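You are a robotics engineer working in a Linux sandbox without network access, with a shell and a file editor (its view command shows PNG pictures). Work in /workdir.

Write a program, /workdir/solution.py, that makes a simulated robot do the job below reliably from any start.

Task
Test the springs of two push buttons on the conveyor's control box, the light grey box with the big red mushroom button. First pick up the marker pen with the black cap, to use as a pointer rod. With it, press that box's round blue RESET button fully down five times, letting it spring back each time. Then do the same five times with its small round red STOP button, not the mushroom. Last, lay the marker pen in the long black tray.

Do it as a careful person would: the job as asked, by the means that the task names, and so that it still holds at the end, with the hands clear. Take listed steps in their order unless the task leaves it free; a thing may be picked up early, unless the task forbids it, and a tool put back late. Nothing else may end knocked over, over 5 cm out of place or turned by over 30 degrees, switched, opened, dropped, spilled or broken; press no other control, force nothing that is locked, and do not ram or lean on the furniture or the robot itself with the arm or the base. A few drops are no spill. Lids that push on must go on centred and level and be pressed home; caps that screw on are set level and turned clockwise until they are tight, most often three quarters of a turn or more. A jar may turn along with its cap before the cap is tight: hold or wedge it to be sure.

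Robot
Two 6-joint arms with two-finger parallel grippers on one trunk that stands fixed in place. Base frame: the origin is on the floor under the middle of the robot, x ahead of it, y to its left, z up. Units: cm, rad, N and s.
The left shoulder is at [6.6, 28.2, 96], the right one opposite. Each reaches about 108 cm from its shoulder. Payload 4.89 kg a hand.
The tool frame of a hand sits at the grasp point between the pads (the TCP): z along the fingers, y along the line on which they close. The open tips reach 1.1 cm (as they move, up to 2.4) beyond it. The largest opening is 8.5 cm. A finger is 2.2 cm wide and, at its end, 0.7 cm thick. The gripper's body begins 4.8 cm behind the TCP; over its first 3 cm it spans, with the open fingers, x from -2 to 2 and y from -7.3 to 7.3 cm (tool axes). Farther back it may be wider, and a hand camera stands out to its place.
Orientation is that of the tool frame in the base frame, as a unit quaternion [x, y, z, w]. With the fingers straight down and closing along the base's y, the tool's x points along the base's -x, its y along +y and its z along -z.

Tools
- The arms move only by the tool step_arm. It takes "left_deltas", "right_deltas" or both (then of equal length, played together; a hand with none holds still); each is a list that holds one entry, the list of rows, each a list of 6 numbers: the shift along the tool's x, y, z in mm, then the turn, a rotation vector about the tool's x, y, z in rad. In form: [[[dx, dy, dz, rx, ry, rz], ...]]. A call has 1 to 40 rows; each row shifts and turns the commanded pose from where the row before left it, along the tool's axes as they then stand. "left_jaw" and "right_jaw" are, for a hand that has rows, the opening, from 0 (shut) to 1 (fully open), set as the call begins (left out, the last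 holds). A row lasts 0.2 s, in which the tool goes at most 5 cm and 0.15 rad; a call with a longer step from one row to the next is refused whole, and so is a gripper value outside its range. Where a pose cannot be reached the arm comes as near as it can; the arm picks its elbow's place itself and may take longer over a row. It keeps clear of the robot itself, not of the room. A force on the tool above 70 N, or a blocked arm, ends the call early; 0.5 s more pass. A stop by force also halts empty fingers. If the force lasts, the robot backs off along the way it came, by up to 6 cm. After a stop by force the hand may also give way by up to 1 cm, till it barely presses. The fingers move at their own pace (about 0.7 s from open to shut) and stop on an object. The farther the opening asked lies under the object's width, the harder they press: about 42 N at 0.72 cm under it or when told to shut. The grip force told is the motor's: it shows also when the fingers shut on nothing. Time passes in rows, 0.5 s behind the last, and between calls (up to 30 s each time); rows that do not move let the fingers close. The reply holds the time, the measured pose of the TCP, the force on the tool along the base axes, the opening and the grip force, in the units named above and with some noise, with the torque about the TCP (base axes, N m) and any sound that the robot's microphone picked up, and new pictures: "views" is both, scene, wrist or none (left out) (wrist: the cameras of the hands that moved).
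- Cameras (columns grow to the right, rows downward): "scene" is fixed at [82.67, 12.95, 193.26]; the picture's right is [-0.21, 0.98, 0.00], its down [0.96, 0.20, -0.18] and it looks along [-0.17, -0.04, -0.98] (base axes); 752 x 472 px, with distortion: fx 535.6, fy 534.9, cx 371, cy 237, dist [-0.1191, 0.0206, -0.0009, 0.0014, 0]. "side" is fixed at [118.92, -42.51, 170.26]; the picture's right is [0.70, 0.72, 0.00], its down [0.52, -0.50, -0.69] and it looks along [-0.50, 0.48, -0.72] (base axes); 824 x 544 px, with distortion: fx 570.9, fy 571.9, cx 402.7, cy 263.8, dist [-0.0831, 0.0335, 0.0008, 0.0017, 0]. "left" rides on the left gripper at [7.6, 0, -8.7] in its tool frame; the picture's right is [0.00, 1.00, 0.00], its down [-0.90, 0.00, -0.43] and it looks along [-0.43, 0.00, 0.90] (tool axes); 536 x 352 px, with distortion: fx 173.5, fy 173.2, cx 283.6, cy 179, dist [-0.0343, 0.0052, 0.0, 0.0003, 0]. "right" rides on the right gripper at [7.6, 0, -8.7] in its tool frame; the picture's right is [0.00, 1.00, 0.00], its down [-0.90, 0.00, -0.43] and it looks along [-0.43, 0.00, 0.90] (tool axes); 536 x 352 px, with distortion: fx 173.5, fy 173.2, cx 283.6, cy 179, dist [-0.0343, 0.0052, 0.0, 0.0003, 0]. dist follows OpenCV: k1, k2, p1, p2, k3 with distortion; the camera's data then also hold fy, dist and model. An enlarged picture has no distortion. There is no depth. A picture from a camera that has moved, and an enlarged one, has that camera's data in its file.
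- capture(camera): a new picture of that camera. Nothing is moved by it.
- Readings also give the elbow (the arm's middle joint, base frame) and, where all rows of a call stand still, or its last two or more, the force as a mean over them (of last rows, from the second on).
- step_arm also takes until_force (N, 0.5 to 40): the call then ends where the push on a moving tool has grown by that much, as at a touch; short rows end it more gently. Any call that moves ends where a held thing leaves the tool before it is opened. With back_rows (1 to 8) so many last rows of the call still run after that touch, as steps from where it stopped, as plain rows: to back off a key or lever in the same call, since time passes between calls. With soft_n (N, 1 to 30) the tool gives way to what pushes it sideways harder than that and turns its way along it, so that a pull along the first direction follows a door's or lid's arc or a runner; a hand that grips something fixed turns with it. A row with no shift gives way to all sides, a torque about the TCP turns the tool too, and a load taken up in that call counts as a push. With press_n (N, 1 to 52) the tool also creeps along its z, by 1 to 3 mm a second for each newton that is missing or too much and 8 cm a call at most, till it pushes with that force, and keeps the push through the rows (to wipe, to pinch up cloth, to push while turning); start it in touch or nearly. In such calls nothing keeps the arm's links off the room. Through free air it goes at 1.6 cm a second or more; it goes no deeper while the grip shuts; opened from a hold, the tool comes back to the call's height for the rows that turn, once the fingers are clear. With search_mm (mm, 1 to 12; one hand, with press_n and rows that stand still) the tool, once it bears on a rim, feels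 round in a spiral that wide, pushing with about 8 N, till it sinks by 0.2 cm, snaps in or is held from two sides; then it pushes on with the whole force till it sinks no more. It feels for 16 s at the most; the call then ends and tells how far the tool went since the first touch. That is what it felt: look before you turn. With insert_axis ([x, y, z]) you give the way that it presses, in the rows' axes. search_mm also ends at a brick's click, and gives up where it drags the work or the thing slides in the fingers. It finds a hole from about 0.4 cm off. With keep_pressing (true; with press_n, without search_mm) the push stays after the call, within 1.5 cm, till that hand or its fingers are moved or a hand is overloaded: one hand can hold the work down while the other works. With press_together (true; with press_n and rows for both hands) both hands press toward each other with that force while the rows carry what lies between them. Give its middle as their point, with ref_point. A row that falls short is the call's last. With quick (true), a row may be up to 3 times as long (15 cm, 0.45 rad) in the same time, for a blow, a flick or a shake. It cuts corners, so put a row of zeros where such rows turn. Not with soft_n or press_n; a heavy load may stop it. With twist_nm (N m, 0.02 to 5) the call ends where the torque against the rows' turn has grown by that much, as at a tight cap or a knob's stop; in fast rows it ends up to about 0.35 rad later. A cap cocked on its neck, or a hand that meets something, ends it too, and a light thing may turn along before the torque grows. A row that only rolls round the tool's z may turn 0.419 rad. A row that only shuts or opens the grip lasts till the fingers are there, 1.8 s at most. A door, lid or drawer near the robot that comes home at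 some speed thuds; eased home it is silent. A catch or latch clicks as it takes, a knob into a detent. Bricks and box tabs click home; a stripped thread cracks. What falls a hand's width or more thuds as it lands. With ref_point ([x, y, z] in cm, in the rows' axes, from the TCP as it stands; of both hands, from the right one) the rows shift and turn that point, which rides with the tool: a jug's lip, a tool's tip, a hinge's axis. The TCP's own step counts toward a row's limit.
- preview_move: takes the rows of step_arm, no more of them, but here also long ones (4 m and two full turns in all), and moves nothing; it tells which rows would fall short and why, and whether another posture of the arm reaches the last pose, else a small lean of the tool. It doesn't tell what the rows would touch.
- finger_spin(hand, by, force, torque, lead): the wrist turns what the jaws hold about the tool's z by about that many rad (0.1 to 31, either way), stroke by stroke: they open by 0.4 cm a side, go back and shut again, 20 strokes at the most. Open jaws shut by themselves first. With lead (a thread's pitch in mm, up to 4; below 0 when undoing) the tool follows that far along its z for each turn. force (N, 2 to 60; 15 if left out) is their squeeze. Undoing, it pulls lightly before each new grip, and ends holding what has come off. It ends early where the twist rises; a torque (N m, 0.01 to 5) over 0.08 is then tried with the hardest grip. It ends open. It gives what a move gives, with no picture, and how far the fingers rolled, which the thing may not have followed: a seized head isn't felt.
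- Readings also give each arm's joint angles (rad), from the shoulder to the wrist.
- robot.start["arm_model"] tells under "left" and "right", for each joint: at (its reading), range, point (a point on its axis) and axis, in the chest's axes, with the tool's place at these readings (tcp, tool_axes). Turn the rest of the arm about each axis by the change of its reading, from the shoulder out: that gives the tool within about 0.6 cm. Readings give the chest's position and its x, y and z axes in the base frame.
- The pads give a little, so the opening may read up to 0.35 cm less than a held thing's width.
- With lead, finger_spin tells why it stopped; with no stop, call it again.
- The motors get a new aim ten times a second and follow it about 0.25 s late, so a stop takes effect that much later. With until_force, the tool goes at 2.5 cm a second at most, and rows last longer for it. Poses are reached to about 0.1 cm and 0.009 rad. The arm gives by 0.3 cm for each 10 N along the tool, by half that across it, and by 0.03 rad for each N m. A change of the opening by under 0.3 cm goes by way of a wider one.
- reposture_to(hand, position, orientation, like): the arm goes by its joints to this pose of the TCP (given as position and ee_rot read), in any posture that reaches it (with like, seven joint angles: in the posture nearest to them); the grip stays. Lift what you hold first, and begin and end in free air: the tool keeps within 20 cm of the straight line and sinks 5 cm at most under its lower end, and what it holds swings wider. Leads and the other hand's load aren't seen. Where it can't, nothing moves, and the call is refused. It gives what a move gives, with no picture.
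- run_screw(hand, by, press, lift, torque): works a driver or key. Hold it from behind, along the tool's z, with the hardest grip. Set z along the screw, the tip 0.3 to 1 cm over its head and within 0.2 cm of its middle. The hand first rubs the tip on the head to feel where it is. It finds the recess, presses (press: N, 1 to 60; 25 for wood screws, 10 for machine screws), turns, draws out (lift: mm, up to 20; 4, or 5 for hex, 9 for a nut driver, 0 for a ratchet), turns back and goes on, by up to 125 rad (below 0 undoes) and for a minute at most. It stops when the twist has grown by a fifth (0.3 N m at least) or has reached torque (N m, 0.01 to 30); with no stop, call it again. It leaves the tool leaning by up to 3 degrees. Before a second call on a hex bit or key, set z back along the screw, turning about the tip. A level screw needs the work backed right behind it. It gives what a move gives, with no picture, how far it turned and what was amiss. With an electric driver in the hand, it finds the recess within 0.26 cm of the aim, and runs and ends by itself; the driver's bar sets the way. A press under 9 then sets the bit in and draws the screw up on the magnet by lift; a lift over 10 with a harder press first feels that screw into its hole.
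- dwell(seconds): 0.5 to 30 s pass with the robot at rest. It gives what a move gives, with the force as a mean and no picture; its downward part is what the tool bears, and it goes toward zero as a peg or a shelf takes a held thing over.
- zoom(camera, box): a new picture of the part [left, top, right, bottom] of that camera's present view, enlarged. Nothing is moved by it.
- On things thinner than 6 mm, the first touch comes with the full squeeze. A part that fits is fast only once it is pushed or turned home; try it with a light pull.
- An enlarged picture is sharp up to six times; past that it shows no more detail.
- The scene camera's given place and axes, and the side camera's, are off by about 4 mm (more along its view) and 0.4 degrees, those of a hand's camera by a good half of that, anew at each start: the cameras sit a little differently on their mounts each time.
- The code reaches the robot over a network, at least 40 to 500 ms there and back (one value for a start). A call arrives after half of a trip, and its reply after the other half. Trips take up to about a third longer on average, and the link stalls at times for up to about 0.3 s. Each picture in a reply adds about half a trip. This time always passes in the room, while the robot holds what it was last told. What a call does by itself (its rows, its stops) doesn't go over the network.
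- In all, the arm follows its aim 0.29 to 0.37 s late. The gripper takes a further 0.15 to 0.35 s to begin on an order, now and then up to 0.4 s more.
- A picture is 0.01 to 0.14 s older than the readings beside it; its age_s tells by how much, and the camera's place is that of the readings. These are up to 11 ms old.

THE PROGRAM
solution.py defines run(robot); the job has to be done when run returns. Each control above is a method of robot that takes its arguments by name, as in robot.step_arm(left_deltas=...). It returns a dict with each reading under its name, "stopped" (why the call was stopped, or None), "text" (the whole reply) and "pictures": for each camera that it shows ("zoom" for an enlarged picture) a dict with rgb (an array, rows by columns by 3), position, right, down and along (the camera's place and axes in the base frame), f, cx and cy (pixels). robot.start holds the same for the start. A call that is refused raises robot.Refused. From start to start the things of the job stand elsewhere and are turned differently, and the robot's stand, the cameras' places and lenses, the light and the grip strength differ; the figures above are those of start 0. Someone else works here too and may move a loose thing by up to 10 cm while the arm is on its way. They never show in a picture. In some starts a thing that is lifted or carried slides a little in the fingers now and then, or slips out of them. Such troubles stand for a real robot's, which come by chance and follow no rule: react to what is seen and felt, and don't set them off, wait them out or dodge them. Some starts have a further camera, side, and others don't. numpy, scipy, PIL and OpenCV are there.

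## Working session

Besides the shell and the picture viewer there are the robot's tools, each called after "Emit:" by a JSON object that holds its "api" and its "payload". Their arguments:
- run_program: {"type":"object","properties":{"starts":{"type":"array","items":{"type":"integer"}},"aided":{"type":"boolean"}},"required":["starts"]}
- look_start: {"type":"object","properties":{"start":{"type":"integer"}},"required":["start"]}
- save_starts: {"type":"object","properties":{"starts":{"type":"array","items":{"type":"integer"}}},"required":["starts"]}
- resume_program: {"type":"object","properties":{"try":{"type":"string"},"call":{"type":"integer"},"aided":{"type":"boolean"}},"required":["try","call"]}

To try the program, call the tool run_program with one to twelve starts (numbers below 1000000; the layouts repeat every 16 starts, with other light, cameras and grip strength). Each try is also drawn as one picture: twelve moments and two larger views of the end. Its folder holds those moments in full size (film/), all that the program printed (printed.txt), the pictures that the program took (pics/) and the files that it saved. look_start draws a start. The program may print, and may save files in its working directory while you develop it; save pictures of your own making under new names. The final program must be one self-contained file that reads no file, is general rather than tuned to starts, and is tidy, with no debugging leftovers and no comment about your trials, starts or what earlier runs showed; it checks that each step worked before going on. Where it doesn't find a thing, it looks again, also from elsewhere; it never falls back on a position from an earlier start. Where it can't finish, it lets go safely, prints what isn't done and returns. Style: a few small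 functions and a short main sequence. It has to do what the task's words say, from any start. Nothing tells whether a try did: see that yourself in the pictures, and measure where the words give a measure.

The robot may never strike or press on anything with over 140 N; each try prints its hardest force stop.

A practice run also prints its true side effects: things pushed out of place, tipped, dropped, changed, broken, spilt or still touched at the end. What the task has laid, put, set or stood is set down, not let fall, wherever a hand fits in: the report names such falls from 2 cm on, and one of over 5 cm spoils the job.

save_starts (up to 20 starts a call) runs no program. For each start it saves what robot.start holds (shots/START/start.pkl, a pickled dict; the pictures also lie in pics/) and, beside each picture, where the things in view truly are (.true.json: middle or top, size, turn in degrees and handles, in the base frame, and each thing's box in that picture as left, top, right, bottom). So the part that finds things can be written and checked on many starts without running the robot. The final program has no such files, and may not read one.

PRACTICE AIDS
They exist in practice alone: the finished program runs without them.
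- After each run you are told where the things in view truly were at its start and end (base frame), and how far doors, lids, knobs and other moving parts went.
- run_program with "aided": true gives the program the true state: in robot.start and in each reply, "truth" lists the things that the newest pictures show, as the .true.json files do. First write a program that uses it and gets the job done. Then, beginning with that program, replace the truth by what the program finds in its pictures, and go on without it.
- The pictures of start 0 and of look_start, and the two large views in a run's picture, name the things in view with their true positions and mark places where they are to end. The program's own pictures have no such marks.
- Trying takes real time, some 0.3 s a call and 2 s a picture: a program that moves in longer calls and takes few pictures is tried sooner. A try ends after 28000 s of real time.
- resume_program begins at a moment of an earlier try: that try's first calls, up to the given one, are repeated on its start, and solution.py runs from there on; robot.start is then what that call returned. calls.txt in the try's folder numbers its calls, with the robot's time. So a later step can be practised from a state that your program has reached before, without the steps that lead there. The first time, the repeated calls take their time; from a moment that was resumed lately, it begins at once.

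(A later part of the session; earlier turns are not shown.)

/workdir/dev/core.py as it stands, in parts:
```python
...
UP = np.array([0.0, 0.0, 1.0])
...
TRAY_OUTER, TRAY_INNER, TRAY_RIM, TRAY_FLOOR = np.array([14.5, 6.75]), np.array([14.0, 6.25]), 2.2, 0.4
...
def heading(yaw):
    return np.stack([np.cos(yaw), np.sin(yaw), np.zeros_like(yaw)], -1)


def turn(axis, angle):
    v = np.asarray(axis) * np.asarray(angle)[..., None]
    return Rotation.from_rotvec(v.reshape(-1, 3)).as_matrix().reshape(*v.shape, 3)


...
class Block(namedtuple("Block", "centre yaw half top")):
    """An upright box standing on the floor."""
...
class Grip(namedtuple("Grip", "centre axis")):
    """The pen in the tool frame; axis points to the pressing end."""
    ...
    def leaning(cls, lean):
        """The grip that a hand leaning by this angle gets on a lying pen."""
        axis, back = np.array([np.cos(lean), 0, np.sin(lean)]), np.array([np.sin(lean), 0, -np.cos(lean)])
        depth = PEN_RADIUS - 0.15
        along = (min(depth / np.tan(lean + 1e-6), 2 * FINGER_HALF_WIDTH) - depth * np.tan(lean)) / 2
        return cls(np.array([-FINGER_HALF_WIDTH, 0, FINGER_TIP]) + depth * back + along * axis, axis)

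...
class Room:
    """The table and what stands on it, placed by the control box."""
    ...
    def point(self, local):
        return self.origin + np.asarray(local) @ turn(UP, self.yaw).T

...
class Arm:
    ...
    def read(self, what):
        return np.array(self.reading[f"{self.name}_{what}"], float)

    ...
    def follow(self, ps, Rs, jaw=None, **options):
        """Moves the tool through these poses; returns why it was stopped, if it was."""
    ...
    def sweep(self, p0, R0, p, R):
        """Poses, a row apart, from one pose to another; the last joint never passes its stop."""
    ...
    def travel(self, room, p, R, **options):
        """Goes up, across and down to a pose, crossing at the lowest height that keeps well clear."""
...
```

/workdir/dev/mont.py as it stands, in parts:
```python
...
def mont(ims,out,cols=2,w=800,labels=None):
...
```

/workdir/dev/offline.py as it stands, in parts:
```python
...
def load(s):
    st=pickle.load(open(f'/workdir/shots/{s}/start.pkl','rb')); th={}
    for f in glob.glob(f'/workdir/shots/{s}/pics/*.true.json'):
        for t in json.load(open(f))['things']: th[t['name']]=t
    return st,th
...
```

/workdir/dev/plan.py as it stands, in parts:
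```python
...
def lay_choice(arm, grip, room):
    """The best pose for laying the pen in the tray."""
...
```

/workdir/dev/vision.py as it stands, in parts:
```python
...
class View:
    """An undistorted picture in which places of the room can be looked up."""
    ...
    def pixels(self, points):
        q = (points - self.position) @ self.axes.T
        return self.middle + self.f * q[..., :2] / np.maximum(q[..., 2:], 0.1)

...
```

```bash
cd /workdir/dev && cat plan.py vision.py
```

```text
Choice = namedtuple("Choice", "score p R")


def best(score, p, R):
    i = np.argmax(score)
    return Choice(score[i], p[i], R[i])


def press_choice(arm, grip, room, button):
    """The best pose with the pen upright on a button."""
    side = np.radians(np.arange(-100, 101, 10.0))
    p, R = grip.pose(room.point(BUTTONS[button]) + (PEN_HALF - BUTTON_TRAVEL) * UP, -UP, -heading(room.yaw + side))
    return best(np.minimum(arm.rating(room, p, R), 1) - 0.05 * np.abs(side), p, R)


def lying_poses(grip, centre, axis, bank):
    """Tool poses for a lying pen, the hand banked about the pen's own axis."""
    back = unit(UP - axis[..., 2:] * axis)
    return grip.pose(centre, axis, np.cos(bank)[..., None] * back + np.sin(bank)[..., None] * np.cross(axis, back))


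def lay_choice(arm, grip, room):
    """The best pose for laying the pen in the tray."""
    tray = room.tray
    u, v, yaw, bank = grid(np.arange(-9, 9.1, 1.5), np.arange(-4, 4.1, 1.0), np.radians(np.arange(0, 360, 12.0)), np.radians([0, -12, 12, -24, 24]))
    spare = np.min(TRAY_INNER - np.abs([u, v]).T - PEN_HALF * np.abs(heading(yaw)[:, :2]) - PEN_RADIUS * np.abs(heading(yaw)[:, 1::-1]), axis=1)
    u, v, yaw, bank, spare = (a[spare > 0.5] for a in (u, v, yaw, bank, spare))
    centre = tray.centre + np.stack([u, v, np.full_like(u, TRAY_FLOOR + PEN_RADIUS)], -1) @ turn(UP, tray.yaw).T
    p, R = lying_poses(grip, centre, heading(tray.yaw + yaw), bank)
    fingers, radii = placed(FINGER_BALLS[::2], p, R)
    spare = np.minimum(spare, (TRAY_INNER - np.abs(tray.local(fingers))).min((1, 2)) - radii[0])
    if tray.centre[2] < room.table + BELT_TOP / 2:
        spare = np.minimum(spare, room.gap(*placed(FINGER_BALLS + grip.balls(), p, R)))
    score = np.minimum(arm.rating(room, p, R), (spare - 0.3) / 1.7)
    return best(np.minimum(score, 1) + 0.02 * np.minimum(spare, 4) - 0.5 * np.abs(bank), p, R)


def pick_choice(arm, grip, room, centre, axis):
    bank = np.radians([0, -8, 8])
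    p, R = lying_poses(grip, centre, axis, bank)
    hand, radii = placed(HAND_BALLS, p, R)
    score = np.minimum(arm.rating(room, p, R), (room.tray.distance(hand) - radii).min(-1))
    return best(np.minimum(score, 1) - 4 * np.abs(bank), p, R)


def plan_pick(arms, room, pen, buttons):
    """Chooses arm, pen end and lean so that as much as possible of what is left works with one grip."""
    plans = []
    for arm, lean in itertools.product(arms, np.radians([40, 33, 47, 20, 0])):
        grip = Grip.leaning(lean)
        press = min([press_choice(arm, grip, room, b).score for b in buttons] + [1])
        lay = lay_choice(arm, grip, room).score
        for end in (1, -1):
            pick = pick_choice(arm, grip, room, pen.centre, end * pen.axis)
            score = min(pick.score, press, lay) + 0.3 * pick.score + 0.1 * end - 0.4 * abs(lean - np.radians(40))
            plans.append(((pick.score > 0, press > 0, lay > 0, score), arm, grip, end, pick, (pick.score,press,lay,np.degrees(lean))))
    return max(plans, key=lambda plan: plan[0])


# ---------------------------------------------------------------- seeing

class View:
    """An undistorted picture in which places of the room can be looked up."""

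    def __init__(self, picture):
        self.position = np.array(picture["position"])
        self.axes = np.array([picture[k] for k in ("right", "down", "along")])
        self.f, self.middle = picture["f"], np.array([picture["cx"], picture["cy"]])
        rgb = picture["rgb"].astype(np.float32) + 8
        self.layers = {"grey": rgb.mean(-1) / np.percentile(rgb.mean(-1), 90)}
        for i, tint in enumerate(("red", "green", "blue")):
            self.layers[tint] = np.clip(np.log(rgb[..., i] / np.delete(rgb, i, -1).max(-1)), 0, 0.5)
        self.hidden = np.zeros(rgb.shape[:2], bool)

    def pixels(self, points):
        q = (points - self.position) @ self.axes.T
        return self.middle + self.f * q[..., :2] / np.maximum(q[..., 2:], 0.1)

    def sample(self, layer, points):
        """The layer's values at these places; NaN where they are out of sight."""
        image = np.where(self.hidden, np.nan, self.layers[layer])
        return ndimage.map_coordinates(image, np.moveaxis(self.pixels(points), -1, 0)[::-1], order=1, cval=np.nan)

    def without(self, balls=None, blocks=()):
        """This view with all that lies behind the balls and blocks left out."""
        rows, columns = self.hidden.shape
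        pixels = np.stack(np.meshgrid(np.arange(1.5, columns, 4), np.arange(1.5, rows, 4)), -1)
        rays = unit(np.dstack([(pixels - self.middle) / self.f, np.ones(pixels.shape[:2])]) @ self.axes)
        hit = np.zeros(rays.shape[:2], bool)
        for centre, radius in zip(*balls) if balls else ():
            offset = centre - self.position
            if offset @ offset > (radius + 0.5) ** 2:
                hit |= rays @ offset > np.sqrt(offset @ offset - (radius + 0.4) ** 2)
        for block in blocks:
            hit |= block.hit(self.position, rays)
        view = copy.copy(self)
        view.hidden = self.hidden | (cv2.resize(hit.astype(np.uint8), (columns, rows)) > 0)
        return view


def seen_mean(values):
    """Mean along the last axis of what is in sight; 0 if nothing is."""
    return np.nansum(values, -1) / np.maximum(np.isfinite(values).sum(-1), 1)


def outline_step(view, layer, points, normals, height, reach):
    """The layer's values just inside and just outside the silhouette of an upright wall."""
    far = dot(normals, points - view.position) > 0
    edge = points + height * far[..., None] * UP
    return view.sample(layer, edge - reach * normals), view.sample(layer, edge + reach * normals)


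def box_match(view, x, reach):
    """How well the control box at x, y, table height, yaw fits the picture (1 at best)."""
    R = turn(UP, x[:, 3])
    normals = heading(np.linspace(0, 2 * np.pi, 16, endpoint=False) + x[:, 3:])
    steps = []
    for tint, place in (("red", BUTTONS["STOP"]), ("blue", BUTTONS["RESET"]), ("green", START_BUTTON)):
        foot = x[:, :3] + R @ place - BUTTON_HEIGHT * UP
        inside, outside = outline_step(view, tint, foot[:, None] + BUTTON_RADIUS * normals, normals, BUTTON_HEIGHT, reach)
        steps.append(np.nan_to_num(inside - outside).mean(-1) * 2)
    mushroom = np.nan_to_num(view.sample("red", x[:, :3] + R @ MUSHROOM), nan=0.25)
    return (np.mean(steps, 0) + np.min(steps, 0)) / 2 - 2 * np.maximum(0.3 - mushroom, 0)


def tray_match(view, x, reach):
    """How well the tray at x, y, z, yaw fits the picture (1 at best)."""
    R = np.swapaxes(turn(UP, x[:, 3]), 1, 2)
    along, across = np.linspace(-0.88, 0.88, 10), np.linspace(-0.75, 0.75, 6)
    rim = [(a, s, 0, s) for a in along for s in (-1, 1)] + [(s, a, s, 0) for a in across for s in (-1, 1)]
    points, normals = (np.pad(a, ((0, 0), (0, 1))) @ R for a in (np.array(rim)[:, :2] * TRAY_OUTER, np.array(rim)[:, 2:]))
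    inside, outside = outline_step(view, "grey", x[:, None, :3] + points, normals, TRAY_RIM, reach)
    floor = view.sample("grey", x[:, None, :3] + 0.5 * points + TRAY_FLOOR * UP)
    step = np.tanh((outside - inside) / (outside + inside) / 0.3) - 3 * np.maximum(inside - 0.55, 0)
    return np.nansum(step, -1) / (0.8 * np.isfinite(step).sum(-1) + 0.2 * len(rim)) - 2 * seen_mean(np.clip(floor - 0.45, 0, 0.25))


def pen_match(view, centre, axis, reach):
    """How well pens with their caps along axis fit the picture (1 at best)."""
    side = unit(np.cross(axis, centre - view.position))
    axes = np.stack([axis, side, np.cross(axis, side)], 1)

    def grey(along, across, on_pen=True):
        s, t = np.broadcast_arrays(np.array(along, float)[:, None], np.array(across, float))
        height = np.sqrt(np.maximum(PEN_RADIUS**2 - t**2, 0)) * on_pen
        values = view.sample("grey", centre[:, None] + np.stack([s, t, height], -1).reshape(-1, 3) @ axes)
        return values.reshape(len(centre), *s.shape)

    def step(bright, dark, full):
        return np.tanh((bright - dark) / (bright + dark) / full)

    def band(at, toward):
        pair = grey([at + toward * reach, at - toward * reach], np.linspace(-0.55, 0.55, 5))
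        return seen_mean(step(pair[:, 0], pair[:, 1], 0.6))

    def flanks(along, radius):
        pairs = grey(along, [-radius - reach, -radius + reach, radius + reach, radius - reach], False)
        return np.stack([step(pairs[..., i], pairs[..., i + 1], 0.3) for i in (0, 2)])

    def end(at, toward):
        pair = grey([at + toward * reach, at - toward * reach], np.linspace(-0.3, 0.3, 3), False)
        return seen_mean(step(pair[:, 0], pair[:, 1], 0.3))

    barrel_stations, cap_stations = np.linspace(PLUG_EDGE + 0.7, CAP_EDGE - 0.7, 6), np.linspace(CAP_EDGE + 0.7, PEN_HALF - 1, 5)
    barrel, cap = (grey(s, [-0.35, 0, 0.35]) for s in (barrel_stations, cap_stations))
    body = seen_mean(np.clip(barrel.max(-1) - 0.75, -0.3, 0)) + seen_mean(np.clip(0.45 - cap.min(-1), -0.3, 0))
    sides = seen_mean(flanks(cap_stations, PEN_RADIUS)).sum(0) + seen_mean(np.abs(flanks(barrel_stations, BARREL_RADIUS))).sum(0)
    edges = 2 * band(CAP_EDGE, -1) + 2 * band(PLUG_EDGE, 1) + end(PEN_HALF, 1) + end(-PEN_HALF, -1)
    return (edges + sides) / 10 + 3 * body


def lying_match(view, x, reach):
    """pen_match for pens at x, y, z, yaw, pitch."""
    return pen_match(view, x[:, :3], heading(x[:, 3]) * np.cos(x[:, 4:]) + UP * np.sin(x[:, 4:]), reach)


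def refine(match, x, spread, reaches):
    """Homes in on the best match near x, judging edges over ever shorter reaches."""
    random, mixing = np.random.default_rng(0), np.diag(spread)
    for reach in np.geomspace(*reaches, 12):
        trials = x + random.normal(size=(400, len(x))) @ mixing
        trials[0] = x
        scores = match(trials, reach)
        elite = trials[np.argsort(-scores)[:30]]
        x = elite[:8].mean(0)
        mixing = np.linalg.cholesky(1.3 * np.cov(elite.T) + 0.15 * mixing.T @ mixing + 1e-12 * np.eye(len(x))).T
    return match(x[None], reaches[1])[0], x


def search(match, trials, spread, reaches, tries=4):
    """The best match among well separated good trials, each refined: (score, x)."""
    if not len(trials):
        return -np.inf, None
    scores = np.concatenate([match(part, reaches[0]) for part in np.array_split(trials, len(trials) // 5000 + 1)])
    found = []
    for _ in range(tries):
        x = trials[np.argmax(scores)]
        found.append(refine(match, x, spread, reaches))
        scores[np.all(np.abs(trials - x) <= 3 * np.array(spread) + 1e-9, axis=1)] = -np.inf
    return max(found, key=lambda f: f[0])


def with_yaws(places, yaws):
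    return np.column_stack([np.repeat(places, len(yaws), 0), np.tile(yaws, len(places))])
```

```bash
cd /workdir/dev && cat offline.py t_vis.py aided.py exp2.py t_plan.py mont.py; cat ../summ.py
```

```text
import pickle,json,glob,time,sys
import numpy as np, cv2
sys.path.insert(0,'/workdir/dev')
from mont import mont
def load(s):
    st=pickle.load(open(f'/workdir/shots/{s}/start.pkl','rb')); th={}
    for f in glob.glob(f'/workdir/shots/{s}/pics/*.true.json'):
        for t in json.load(open(f))['things']: th[t['name']]=t
    return st,th
def undist(p):
    K=np.array([[p['f'],0,p['cx']],[0,p['fy'],p['cy']],[0,0,1]]); K2=K.copy(); K2[0,0]=K2[1,1]=p['f']*0.95
    q=dict(p); m=cv2.initUndistortRectifyMap(K,np.array(p['dist']),None,K2,p['rgb'].shape[1::-1],cv2.CV_32FC1)
    q['rgb']=cv2.remap(p['rgb'],*m,cv2.INTER_CUBIC,borderMode=cv2.BORDER_REPLICATE); q['f']=K2[0,0]; return q
class Rb: pass
def wrap(a,per=360): return (a+per/2)%per-per/2
exec(open('dev/offline.py').read()+open('dev/core.py').read()+open('dev/plan.py').read()+open('dev/vision.py').read())
cam=sys.argv[1]
for s in map(int,sys.argv[2:]):
    st,th=load(s); v=View(undist(st['pictures'][cam])); rb=Rb(); rb.start=st
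    for a in (Arm(rb,'left'),Arm(rb,'right')):
        v=v.without(placed(HAND_BALLS+FINGER_BALLS,*a.pose))
    o=np.array(th['belt stop button']['centre'])-[0,0,6.8]
    t0=time.time()
    P=np.stack(grid(np.arange(50,110,.6),np.arange(-30,50,.6),np.arange(72,89,4.)),-1)
    P=P[v.sample('red',P+BUTTON_TOP*UP)>0.25]
    sc,x=search(lambda x,r:box_match(v,x,r),with_yaws(P,np.radians(np.arange(-45,46,9))),[.4,.4,1.5,.06],(.7,.35))
    out=f'{s} box {sc:.2f} {(x[:3]-o).round(1)} {np.degrees(x[3]):.0f} {time.time()-t0:.1f}s'
    room=Room(o,0.); B=room.blocks()
    t0=time.time(); res=[]
    for z,vv in ((0,v.without(blocks=B)),(12.5,v)):
        P=room.point(np.stack(grid(np.arange(-34,40,1.5),np.arange(-62,26,1.5),[z]),-1))
        d=B[5].distance(P-5*UP*(z>0))
        P=P[d<2] if z else P[np.max(np.abs(B[5].local(P))-B[5].half,-1)>-4]
        res.append(search(lambda x,r:tray_match(vv,x,r),with_yaws(P,np.radians(np.arange(0,180,7.5))),[.8,.8,z*.05,.06],(1.3,.5)))
    sc,x=max(res,key=lambda r:r[0]); t=th['black parts tray']
    out+=f' | tray {sc:.2f} ({min(r[0] for r in res):.2f}) {(x[:3]-t["top"]+[0,0,.4]).round(1)} {wrap(np.degrees(x[3])-t["yaw"],180):.0f} {time.time()-t0:.1f}s'
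    t0=time.time()
    P=room.point(np.stack(grid(np.arange(-36,25,.6),np.arange(-65,30,.6),[.9]),-1))
    g=v.sample('grey',P[:,None]+np.vstack([[0,0,0],3.2*heading(np.arange(0,6.28,.39))]))
    P=P[(g[:,0]>0.55)&(np.nan_to_num(g,nan=1).min(1)<0.5*g[:,0])]
    T=np.pad(with_yaws(P,np.radians(np.arange(0,360,7.5))),((0,0),(0,1)))
    T=T[v.sample('grey',T[:,:3]+4*heading(T[:,3]))<.5]
    m=lambda x,r:lying_match(v,x,r)
    sc,x=search(m,T,[.4,.4,0,.06,0],(.5,.35),8); t=th['marker pen']
    sc2,x2=search(m,T[np.linalg.norm(T[:,:3]-t['centre'],axis=1)>5],[.4,.4,0,.06,0],(.5,.35),8)
    out+=f' | pen {sc:.2f} ({sc2:.2f} {(x2[:2]-o[:2]).round()}) {(x[:2]-t["centre"][:2]).round(1)} {wrap(np.degrees(x[3])-t["yaw"]):.0f} n={len(T)} {time.time()-t0:.1f}s'
    print(out,flush=True)

def truth(arm,name):
    return next((t for t in arm.reading['truth'] if t['name']==name),None)
def show(arm,tag):
    p,R=arm.pose
    t=truth(arm,'marker pen')
    if t is None: print(tag,'no pen'); return
    b=[(truth(arm,n) or {}).get('now') for n in ('reset button','belt stop button')]
    print(f"{tag:8s}",arm.reading['clock'],p,'F',arm.read('force'),'w',arm.read('gripper_width'),arm.read('finger_force'),'pen',t['centre'],t['yaw'],t['tilt'],t['foot_top_z'],'in',(R.T@(t['centre']-p)).round(2),b,arm.reading.get('heard'),(arm.reading['stopped'] or '')[:70])
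def update(arm,room):
    t=truth(arm,'black parts tray')
    if t: room.tray=Block(np.array(t['top'])-[0,0,.4],np.radians(t['yaw']),TRAY_OUTER,TRAY_RIM)
    t=truth(arm,'marker pen'); return Pen(np.array(t['centre']),heading(np.radians(t['yaw'])))
def snap(arm,cam):
    r=arm.robot.capture(camera=cam); arm.reading={**arm.reading,'truth':r['truth']}
def run(robot):
    arms=[Arm(robot,'left'),Arm(robot,'right')]
    arm=arms[0]
    room=Room(np.array(truth(arm,'belt stop button')['centre'])-[0,0,6.8],0.0)
    todo=['RESET']*5+['STOP']*5
    for a,s in zip(arms,(1,-1)):
        a.travel(room,np.array([38,s*58,118.]),np.diag([-1.,1,-1]))
    for attempt in range(4):
      try:
        snap(arm,'scene')
        pen=update(arm,room)
        _,arm,g,end,pick,info=plan_pick(arms,room,pen,set(todo)); print(arm.name,end,info)
        arm.travel(room,pick.p+5*UP,pick.R,jaw=4.0); show(arm,'pre')
        pen2=update(arm,room)
        if np.linalg.norm(pen2.centre-pen.centre)>0.5:
            print('MOVED'); continue
        arm.settle(pick.p+1*UP,pick.R)
        arm.shift(-2*UP,step=0.15,until_force=4); show(arm,'touch'); print('   above plan',arm.pose[0]-pick.p)
        arm.shift(0.2*UP)
        arm.shift(0*UP,jaw=0.0,rest=3); show(arm,'shut')
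        arm.grip=g
        arm.shift(3*UP,step=2); show(arm,'lift')
        last=None
        while todo:
            b=todo[0]
            if b!=last:
                c=press_choice(arm,g,room,b)
                arm.travel(room,c.p+2*UP,c.R); show(arm,'over')
                arm.settle(c.p+1*UP,c.R); show(arm,'near')
                last=b
            arm.shift(0*UP,rest=4,press_n=9,insert_axis=list(g.axis)); show(arm,'press')
            if len(todo)==10: print(arm.reading['text'][-600:])
            todo.pop(0)
            arm.shift(c.p+1*UP-arm.pose[0])
        show(arm,'done')
        snap(arm,'scene'); update(arm,room)
        c=lay_choice(arm,g,room)
        arm.travel(room,c.p+4*UP,c.R); show(arm,'tray'); print('   ',truth(arm,'black parts tray'))
        arm.settle(c.p+1*UP,c.R)
        arm.shift(-2*UP,step=0.15,until_force=3); show(arm,'touch'); print('   above plan',arm.pose[0]-c.p)
        arm.grip=None
        arm.shift(0*UP,jaw=2.8,rest=3); show(arm,'open')
        arm.shift(8*UP,step=2); show(arm,'away')
        return
      except Dropped:
        show(arm,'DROPPED'); print(arm.reading['text'][-400:])
        arm.shift(8*UP); show(arm,'after')
        arm.travel(room,np.array([38,(1 if arm.name=='left' else -1)*58,118.]),np.diag([-1.,1,-1]))

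import pickle
LOG=open('log.txt','w'); S=[]
def truth(arm,name):
    return next((t for t in arm.reading['truth'] if t['name']==name),None)
def show(arm,tag,pic=False):
    p,R=arm.pose
    if pic:
        r=arm.robot.zoom(camera=arm.name,box=[170,70,400,290]); arm.reading={**arm.reading,'truth':r['truth']}
        S.append((tag,r['pictures']['zoom'],arm.pose,r['truth']))
    t=truth(arm,'marker pen')
    if t is None: print(tag,'no pen',file=LOG); return
    print(f"{tag:8s}",arm.reading['clock'],p,'w',arm.read('gripper_width'),arm.read('finger_force'),'pen',t['yaw'],t['tilt'],t['foot_top_z'],'in',(R.T@(t['centre']-p)).round(2),arm.reading.get('heard') or '',(arm.reading['stopped'] or '')[:170],file=LOG,flush=True)
def update(arm,room):
    t=truth(arm,'black parts tray')
    if t: room.tray=Block(np.array(t['top'])-[0,0,.4],np.radians(t['yaw']),TRAY_OUTER,TRAY_RIM)
    t=truth(arm,'marker pen'); return Pen(np.array(t['centre']),heading(np.radians(t['yaw'])))
def snap(arm,cam):
    r=arm.robot.capture(camera=cam); arm.reading={**arm.reading,'truth':r['truth']}
def run(robot):
    arms=[Arm(robot,'left'),Arm(robot,'right')]
    arm=arms[0]
    room=Room(np.array(truth(arm,'belt stop button')['centre'])-[0,0,6.8],0.0)
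    for a,s in zip(arms,(1,-1)):
        a.travel(room,np.array([38,s*58,118.]),np.diag([-1.,1,-1]))
    for attempt in range(3):
      try:
        snap(arm,'scene')
        pen=update(arm,room)
        _,arm,g,end,pick,info=plan_pick(arms,room,pen,BUTTONS)
        arm.travel(room,pick.p+5*UP,pick.R,jaw=4.0); show(arm,'pre',1)
        pen2=update(arm,room)
        if np.linalg.norm(pen2.centre-pen.centre)>0.5:
            print('MOVED',pen,pen2,file=LOG); continue
        arm.settle(pick.p+.5*UP,pick.R)
        arm.shift(-2*UP,step=0.15,until_force=4)
        arm.shift(0.18*UP)
        arm.shift(0*UP,jaw=0.0,rest=3); show(arm,'shut',1)
        arm.grip=g
        arm.shift(3*UP,step=2); show(arm,'lift')
        for i in range(2): arm.shift(0*UP,rest=20); show(arm,'wait')
        arm.shift(8*UP,step=2); show(arm,'lift2')
        for i in range(2): arm.shift(0*UP,rest=20); show(arm,'wait')
        c=press_choice(arm,g,room,'RESET')
        arm.travel(room,c.p+3*UP,c.R); show(arm,'over',1)
        for i in range(3): arm.shift(0*UP,rest=20); show(arm,'wait')
        c=press_choice(arm,g,room,'STOP')
        arm.travel(room,c.p+3*UP,c.R); show(arm,'over',1)
        c=lay_choice(arm,g,room)
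        arm.travel(room,c.p+6*UP,c.R); show(arm,'tray',1)
        for i in range(2): arm.shift(0*UP,rest=20); show(arm,'wait')
        break
      except Dropped:
        show(arm,'DROPPED',1); print(arm.reading['text'][-300:],file=LOG)
        arm.shift(8*UP); show(arm,'after')
        arm.travel(room,np.array([38,(1 if arm.name=='left' else -1)*58,118.]),np.diag([-1.,1,-1]))
    pickle.dump(S,open('S.pkl','wb'))
import pickle,json,glob,time
exec(open('dev/core.py').read()+open('dev/plan.py').read())
class Rb: pass
for s in range(16):
    rb=Rb(); rb.start=pickle.load(open(f'shots/{s}/start.pkl','rb'))
    th={}
    for f in glob.glob(f'shots/{s}/pics/*.true.json'):
        for t in json.load(open(f))['things']: th[t['name']]=t
    room=Room(np.array(th['belt stop button']['centre'])-[0,0,6.8],0.0)
    t=th['black parts tray']; room.tray=Block(np.array(t['top'])-[0,0,.4],np.radians(t['yaw']),TRAY_OUTER,TRAY_RIM)
    t=th['marker pen']; pen=Pen(np.array(t['centre']),heading(np.radians(t['yaw'])))
    arms=[Arm(rb,'left'),Arm(rb,'right')]
    t0=time.time()
    pl=plan_pick(arms,room,pen,list(BUTTONS))
    lay=lay_choice(pl[1],pl[2],room)
    print(s,pl[1].name,'end',pl[3],np.round(pl[5],2),'lay',lay.p.round(1),lay.R[:,2].round(2),lay.R[2,1].round(2),round(time.time()-t0,2))
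import cv2,sys,numpy as np
def mont(ims,out,cols=2,w=800,labels=None):
    t=[]
    for i,im in enumerate(ims):
        if isinstance(im,str): lab=im.split('/')[-1]; im=cv2.imread(im)
        else: lab=''
        if labels: lab=labels[i]
        im=cv2.resize(im,(w,int(im.shape[0]*w/im.shape[1])),interpolation=cv2.INTER_CUBIC if w>im.shape[1] else cv2.INTER_AREA)
        cv2.putText(im,lab,(5,18),0,0.55,(0,0,255),2); t.append(im)
    h=max(x.shape[0] for x in t)
    t=[np.pad(x,((0,h-x.shape[0]),(0,0),(0,0))) for x in t]
    while len(t)%cols: t.append(np.zeros_like(t[0]))
    cv2.imwrite(out,np.vstack([np.hstack(t[i:i+cols]) for i in range(0,len(t),cols)]))
if __name__=='__main__':
    mont(sys.argv[4:],sys.argv[1],int(sys.argv[2]),int(sys.argv[3]))
import json,pickle,sys,glob
import numpy as np, cv2
for s in map(int,sys.argv[1:]):
    st=pickle.load(open(f'shots/{s}/start.pkl','rb'))
    th={}
    for f in glob.glob(f'shots/{s}/pics/*.true.json'):
        for t in json.load(open(f))['things']: th[t['name']]=t
    print(s, list(st['pictures']), 'L',st['left_position'],'R',st['right_position'], 'chest',st['chest position'], 'scene', np.round(st['pictures']['scene']['position']), st['pictures']['scene']['rgb'].shape, st['pictures']['scene']['f'], st['pictures']['left']['f'],st['pictures']['left']['rgb'].shape)
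    for n,t in th.items():
        print('    ',n,t.get('centre',t.get('top')),t.get('size'),t.get('yaw'),t.get('foot_top_z'),t.get('shut_open'), t.get('axis'))
```

View /workdir/start0/pics/000_scene.png

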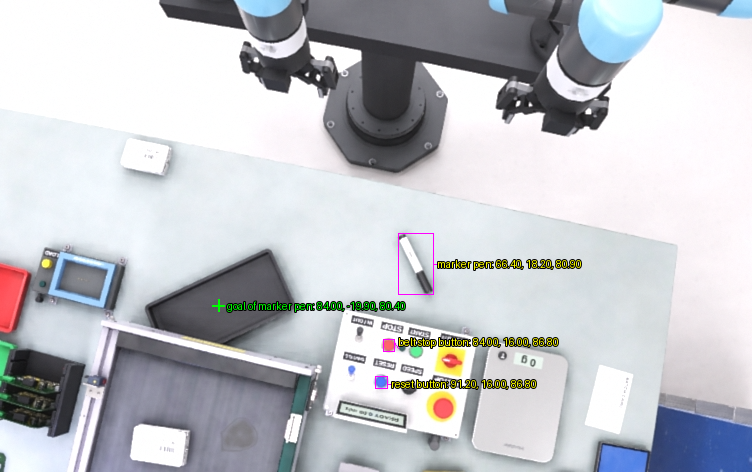

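```bash
cd /workdir && ls shots/3/pics shots/25/pics runs/005_start1 runs/005_start1/pics && python summ.py 0 3 && python dev/mont.py /tmp/m.png 2 752 shots/3/pics/*scene.png shots/25/pics/*scene.png shots/67/pics/*scene.png shots/9/pics/*scene.png
```

```text
runs/005_start1:
S.pkl
calls.txt
film
film.png
log.txt
pics
printed.txt
solution.py

runs/005_start1/pics:
000_left.json
000_left.png
000_right.json
000_right.png
000_scene.json
000_scene.png
000_side.json
000_side.png
004_scene.json
004_scene.png
007_zoom.json
007_zoom.png
014_zoom.json
014_zoom.png
024_zoom.json
024_zoom.png
028_scene.json
028_scene.png
031_zoom.json
031_zoom.png
039_zoom.json
039_zoom.png
052_zoom.json
052_zoom.png
059_zoom.json
059_zoom.png
062_zoom.json
062_zoom.png

shots/25/pics:
000_left.json
000_left.png
000_left.true.json
000_right.json
000_right.png
000_right.true.json
000_scene.json
000_scene.png
000_scene.true.json
000_side.json
000_side.png
000_side.true.json

shots/3/pics:
000_left.json
000_left.png
000_left.true.json
000_right.json
000_right.png
000_right.true.json
000_scene.json
000_scene.png
000_scene.true.json
000_side.json
000_side.png
000_side.true.json
0 ['scene', 'right', 'left', 'side'] L [47.2, 30.26, 119.12] R [46.78, -7.94, 113.92] chest [-0.0, -0.01, 96.0] scene [ 83.  13. 193.] (472, 752, 3) 535.6 173.5 (352, 536, 3)
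     marker pen [66.4, 18.2, 80.9] [13.5, 2.0, 1.8] 38.0 [80.0, 81.8] None None
     reset button [91.2, 16.0, 86.8] None None None [0.0, 0.4] [0.0, 0.0, -1.0]
     belt stop button [84.0, 16.0, 86.8] None None None [0.0, 0.4] [0.0, 0.0, -1.0]
     black parts tray [84.0, -19.9, 80.4] [28.0, 12.5] 127.0 None None None
3 ['scene', 'right', 'left', 'side'] L [56.92, 27.98, 114.05] R [46.21, -10.65, 121.52] chest [-0.0, -0.01, 95.99] scene [ 85. -26. 187.] (472, 752, 3) 370.1 173.5 (352, 536, 3)
     marker pen [65.2, -28.5, 80.9] [13.5, 2.0, 1.8] -37.0 [80.0, 81.8] None None
     reset button [86.2, 21.0, 86.8] None None None [0.0, 0.4] [0.0, 0.0, -1.0]
     belt stop button [79.0, 21.0, 86.8] None None None [0.0, 0.4] [0.0, 0.0, -1.0]
     black parts tray [96.1, -14.6, 93.2] [28.0, 12.5] 76.0 None None None
     belt start button [79.0, 26.5, 86.8] None None None [0.0, 0.4] [0.0, 0.0, -1.0]
     main switch [79.5, 33.5, 87.4] None None None [0.0, 90.0] [0.0, 0.0, -1.0]
     belt direction switch [77.8, 15.0, 88.6] None None None [-25.0, 25.0] [0.0, 1.0, 0.0]
     belt speed dial [86.2, 26.5, 87.2] None None None [0.0, 180.0] [0.0, 0.0, -1.0]
     shuttle switch [85.3, 15.0, 88.6] None None None [-25.0, 25.0] [0.0, 1.0, 0.0]
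     emergency stop button [88.5, 33.5, 88.9] None None None [0.0, 0.8] [0.0, 0.0, -1.0]
     kitchen scale tare button [76.4, 44.5, 81.9] None None None [0.0, 0.2] [0.0, 0.0, -1.0]
```

View /tmp/m.png

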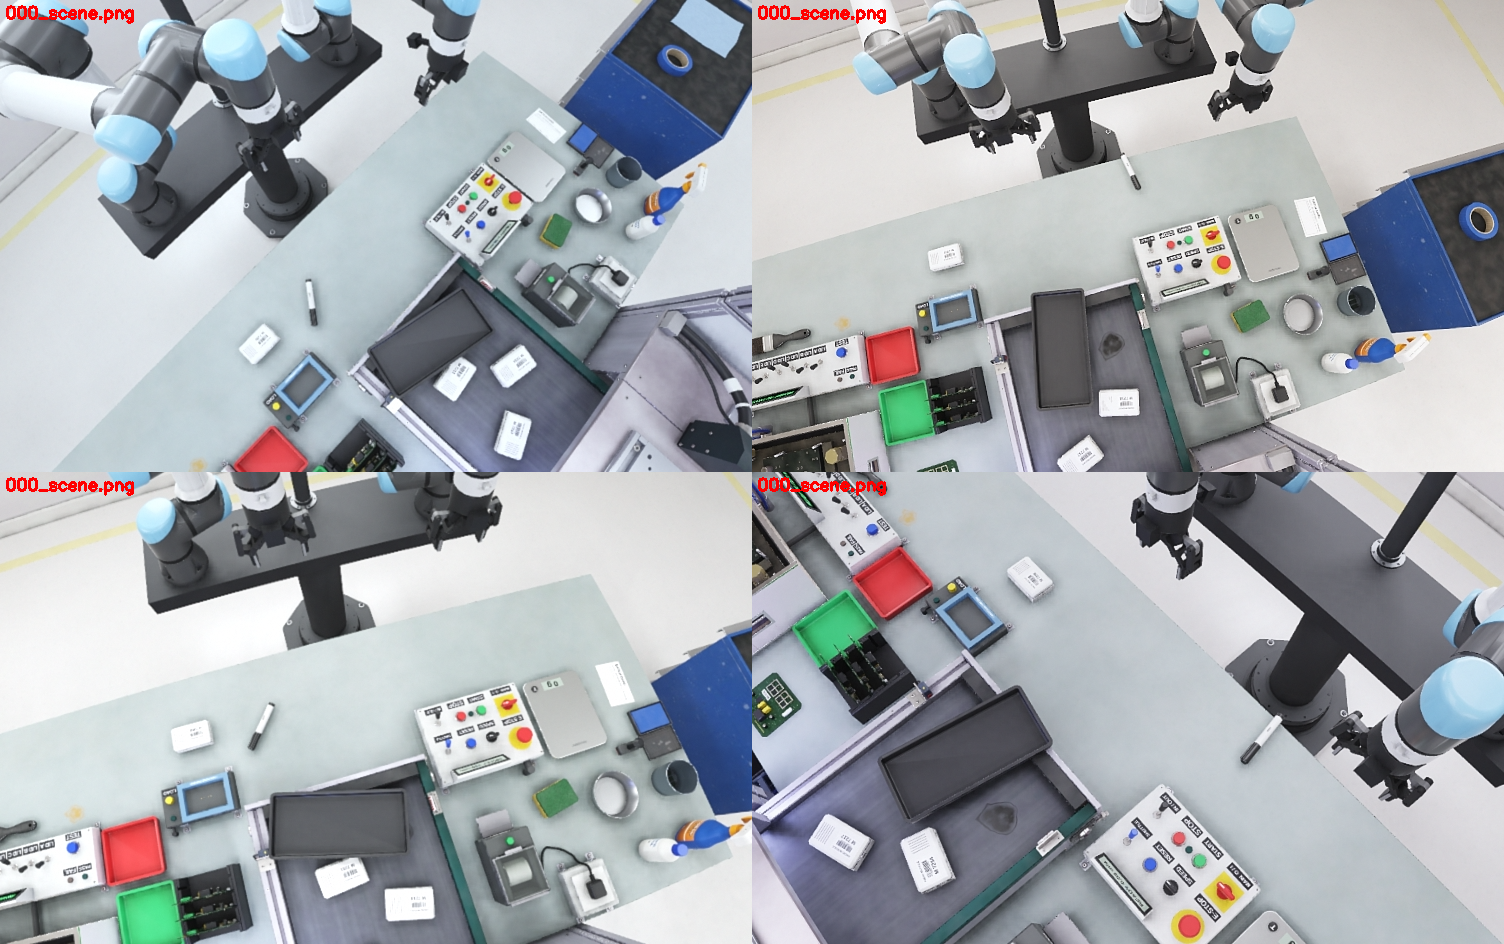

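```bash
cd /workdir && python - <<'E'
exec(open('dev/offline.py').read())
import collections
c=collections.Counter()
for s in range(80):
    st,th=load(s)
    for k,p in st['pictures'].items():
        c[(k,p.get('model'),p['rgb'].shape, )]+=1
print(c)
print({k:v for k,v in st['pictures']['scene'].items() if k!='rgb'})
ims=[];lab=[]
for d in ('runs/005_start1','runs/005_start2'):
    for tag,pic,pose,tr in pickle.load(open(d+'/S.pkl','rb')):
        ims.append(pic['rgb'][...,::-1].copy()); lab.append(tag); print(tag,pic['rgb'].shape,round(pic['f']),pic['cx'],pic['cy'],np.percentile(pic['rgb'].mean(-1),[10,50,90]).round())
mont(ims,'/tmp/m.png',4,400,lab)
E
```

```text
Counter({('scene', 'radial', (472, 752, 3)): 80, ('right', 'radial', (352, 536, 3)): 80, ('left', 'radial', (352, 536, 3)): 80, ('side', 'radial', (544, 824, 3)): 80})
{'position': array([ 78.42,  12.33, 197.29]), 'right': array([-0.8649,  0.502 ,  0.    ]), 'down': array([ 0.489 ,  0.8425, -0.226 ]), 'along': array([-0.1134, -0.1954, -0.9741]), 'f': 549.2, 'cx': 371.0, 'cy': 237.0, 'fy': 548.5, 'dist': array([-0.1191,  0.0206, -0.0009,  0.0014,  0.    ]), 'model': 'radial', 'age_s': 0.101}
pre (351, 536, 3) 269 265.8 173.7 [ 67. 196. 226.]
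shut (351, 536, 3) 269 265.8 173.7 [ 74. 199. 212.]
DROPPED (351, 536, 3) 269 265.8 173.7 [ 62. 185. 213.]
pre (351, 536, 3) 269 265.8 173.7 [ 60. 202. 228.]
shut (351, 536, 3) 269 265.8 173.7 [ 54. 182. 208.]
over (351, 536, 3) 269 265.8 173.7 [ 38. 147. 227.]
over (351, 536, 3) 269 265.8 173.7 [ 35. 148. 212.]
tray (351, 536, 3) 269 265.8 173.7 [ 46. 173. 211.]
pre (351, 536, 3) 269 265.8 173.7 [ 54. 206. 229.]
shut (351, 536, 3) 269 265.8 173.7 [ 54. 205. 229.]
over (351, 536, 3) 269 265.8 173.7 [ 40. 153. 225.]
over (351, 536, 3) 269 265.8 173.7 [ 46. 182. 249.]
tray (351, 536, 3) 269 265.8 173.7 [ 52. 138. 212.]
```

View /tmp/m.png

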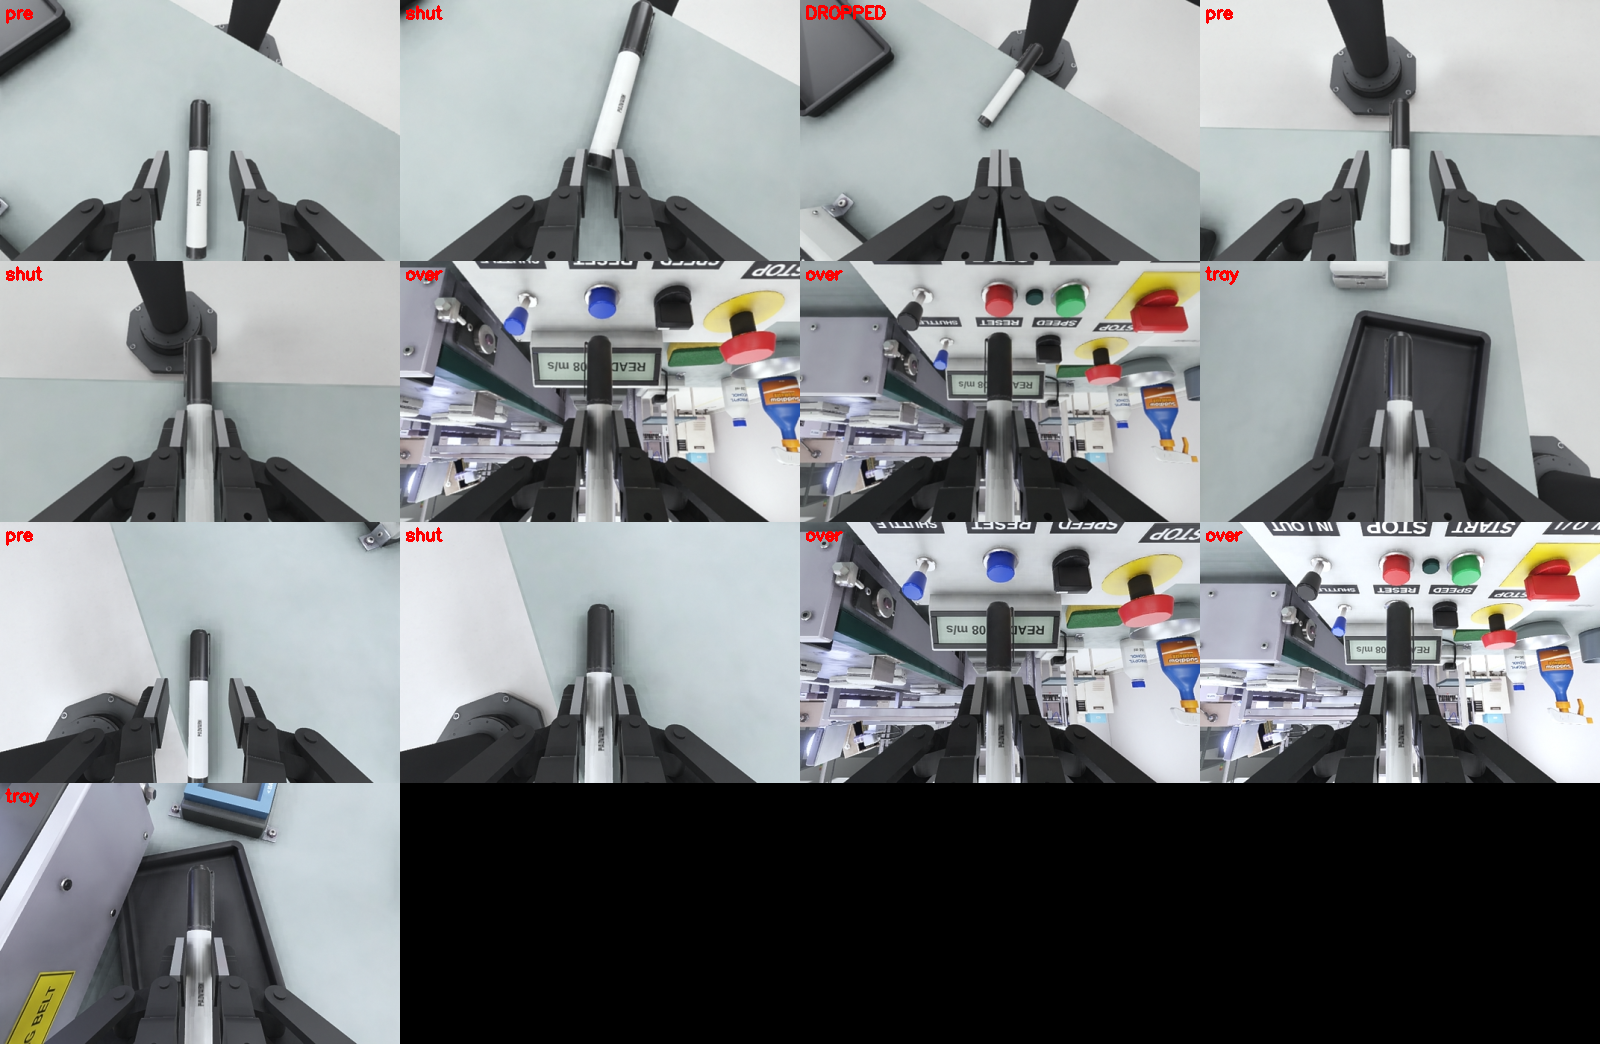

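```bash
cd /workdir/dev && cat > gather.py <<'E'

import pickle
def run(robot):
    arms=[Arm(robot,'left'),Arm(robot,'right')]
    T={t['name']:t for t in robot.start['truth']}
    room=Room(np.array(T['belt stop button']['centre'])-[0,0,6.8],0.0)
    t=T['black parts tray']; room.tray=Block(np.array(t['top'])-[0,0,.4],np.radians(t['yaw']),TRAY_OUTER,TRAY_RIM)
    S=[]
    def look(cam,points,tag):
        lens=View(robot.start['pictures'][cam]); size=np.array(lens.hidden.shape[::-1])
        for a in arms:
            if a.name==cam:
                p,R=a.pose; p0,R0=Arm(robot,cam).pose
                points=p0+(points-p)@R@R0.T
        px=lens.pixels(points)
        box=[*np.clip(px.min(0)-10,0,size-60),*np.clip(px.max(0)+10,60,size)]
        r=robot.zoom(camera=cam,box=[int(b) for b in box])
        S.append(dict(tag=tag,cam=cam,box=box,pic=r['pictures']['zoom'],poses={a.name:a.pose for a in arms},truth=r['truth'],ref=np.percentile(robot.start['pictures'][cam]['rgb'].mean(-1),90)))
    def around(c,r): return c+r*heading(np.arange(0,6.28,.5))
    D=np.diag([-1.,1,-1])
    for a,s in zip(arms,(1,-1)):
        a.follow(*a.sweep(*a.pose,np.array([38,s*58,118.]),D))
    look('scene',room.point(np.array([[x,y,0] for x in (-36,40) for y in (-62,26)])),'wide')
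    look('scene',around(room.tray.centre,22),'tray')
    if 'side' in robot.start['pictures']: look('side',around(room.tray.centre,22),'tray')
    a=arms[0]; R=turn(np.array([0,1.,0]),-np.radians(20))@D; c=room.point([3.5,2.5,7])
    a.travel(room,c-20*R[:,2],R)
    look('left',around(c,13),'box')
    a.travel(room,np.array([38,58,118.]),D)
    g=Grip.leaning(np.radians(40))
    ch=[(lay_choice(a,g,room),a) for a in arms]; c,a=max(ch,key=lambda c:c[0].score)
    for h in (14,5):
        a.travel(room,c.p+h*UP,c.R,jaw=1.8)
        look(a.name,around(room.tray.centre,24),f'lay{h}')
    pickle.dump(S,open('S.pkl','wb'))
E
cat core.py plan.py vision.py gather.py > ../solution.py
```

```text
(no output)
```

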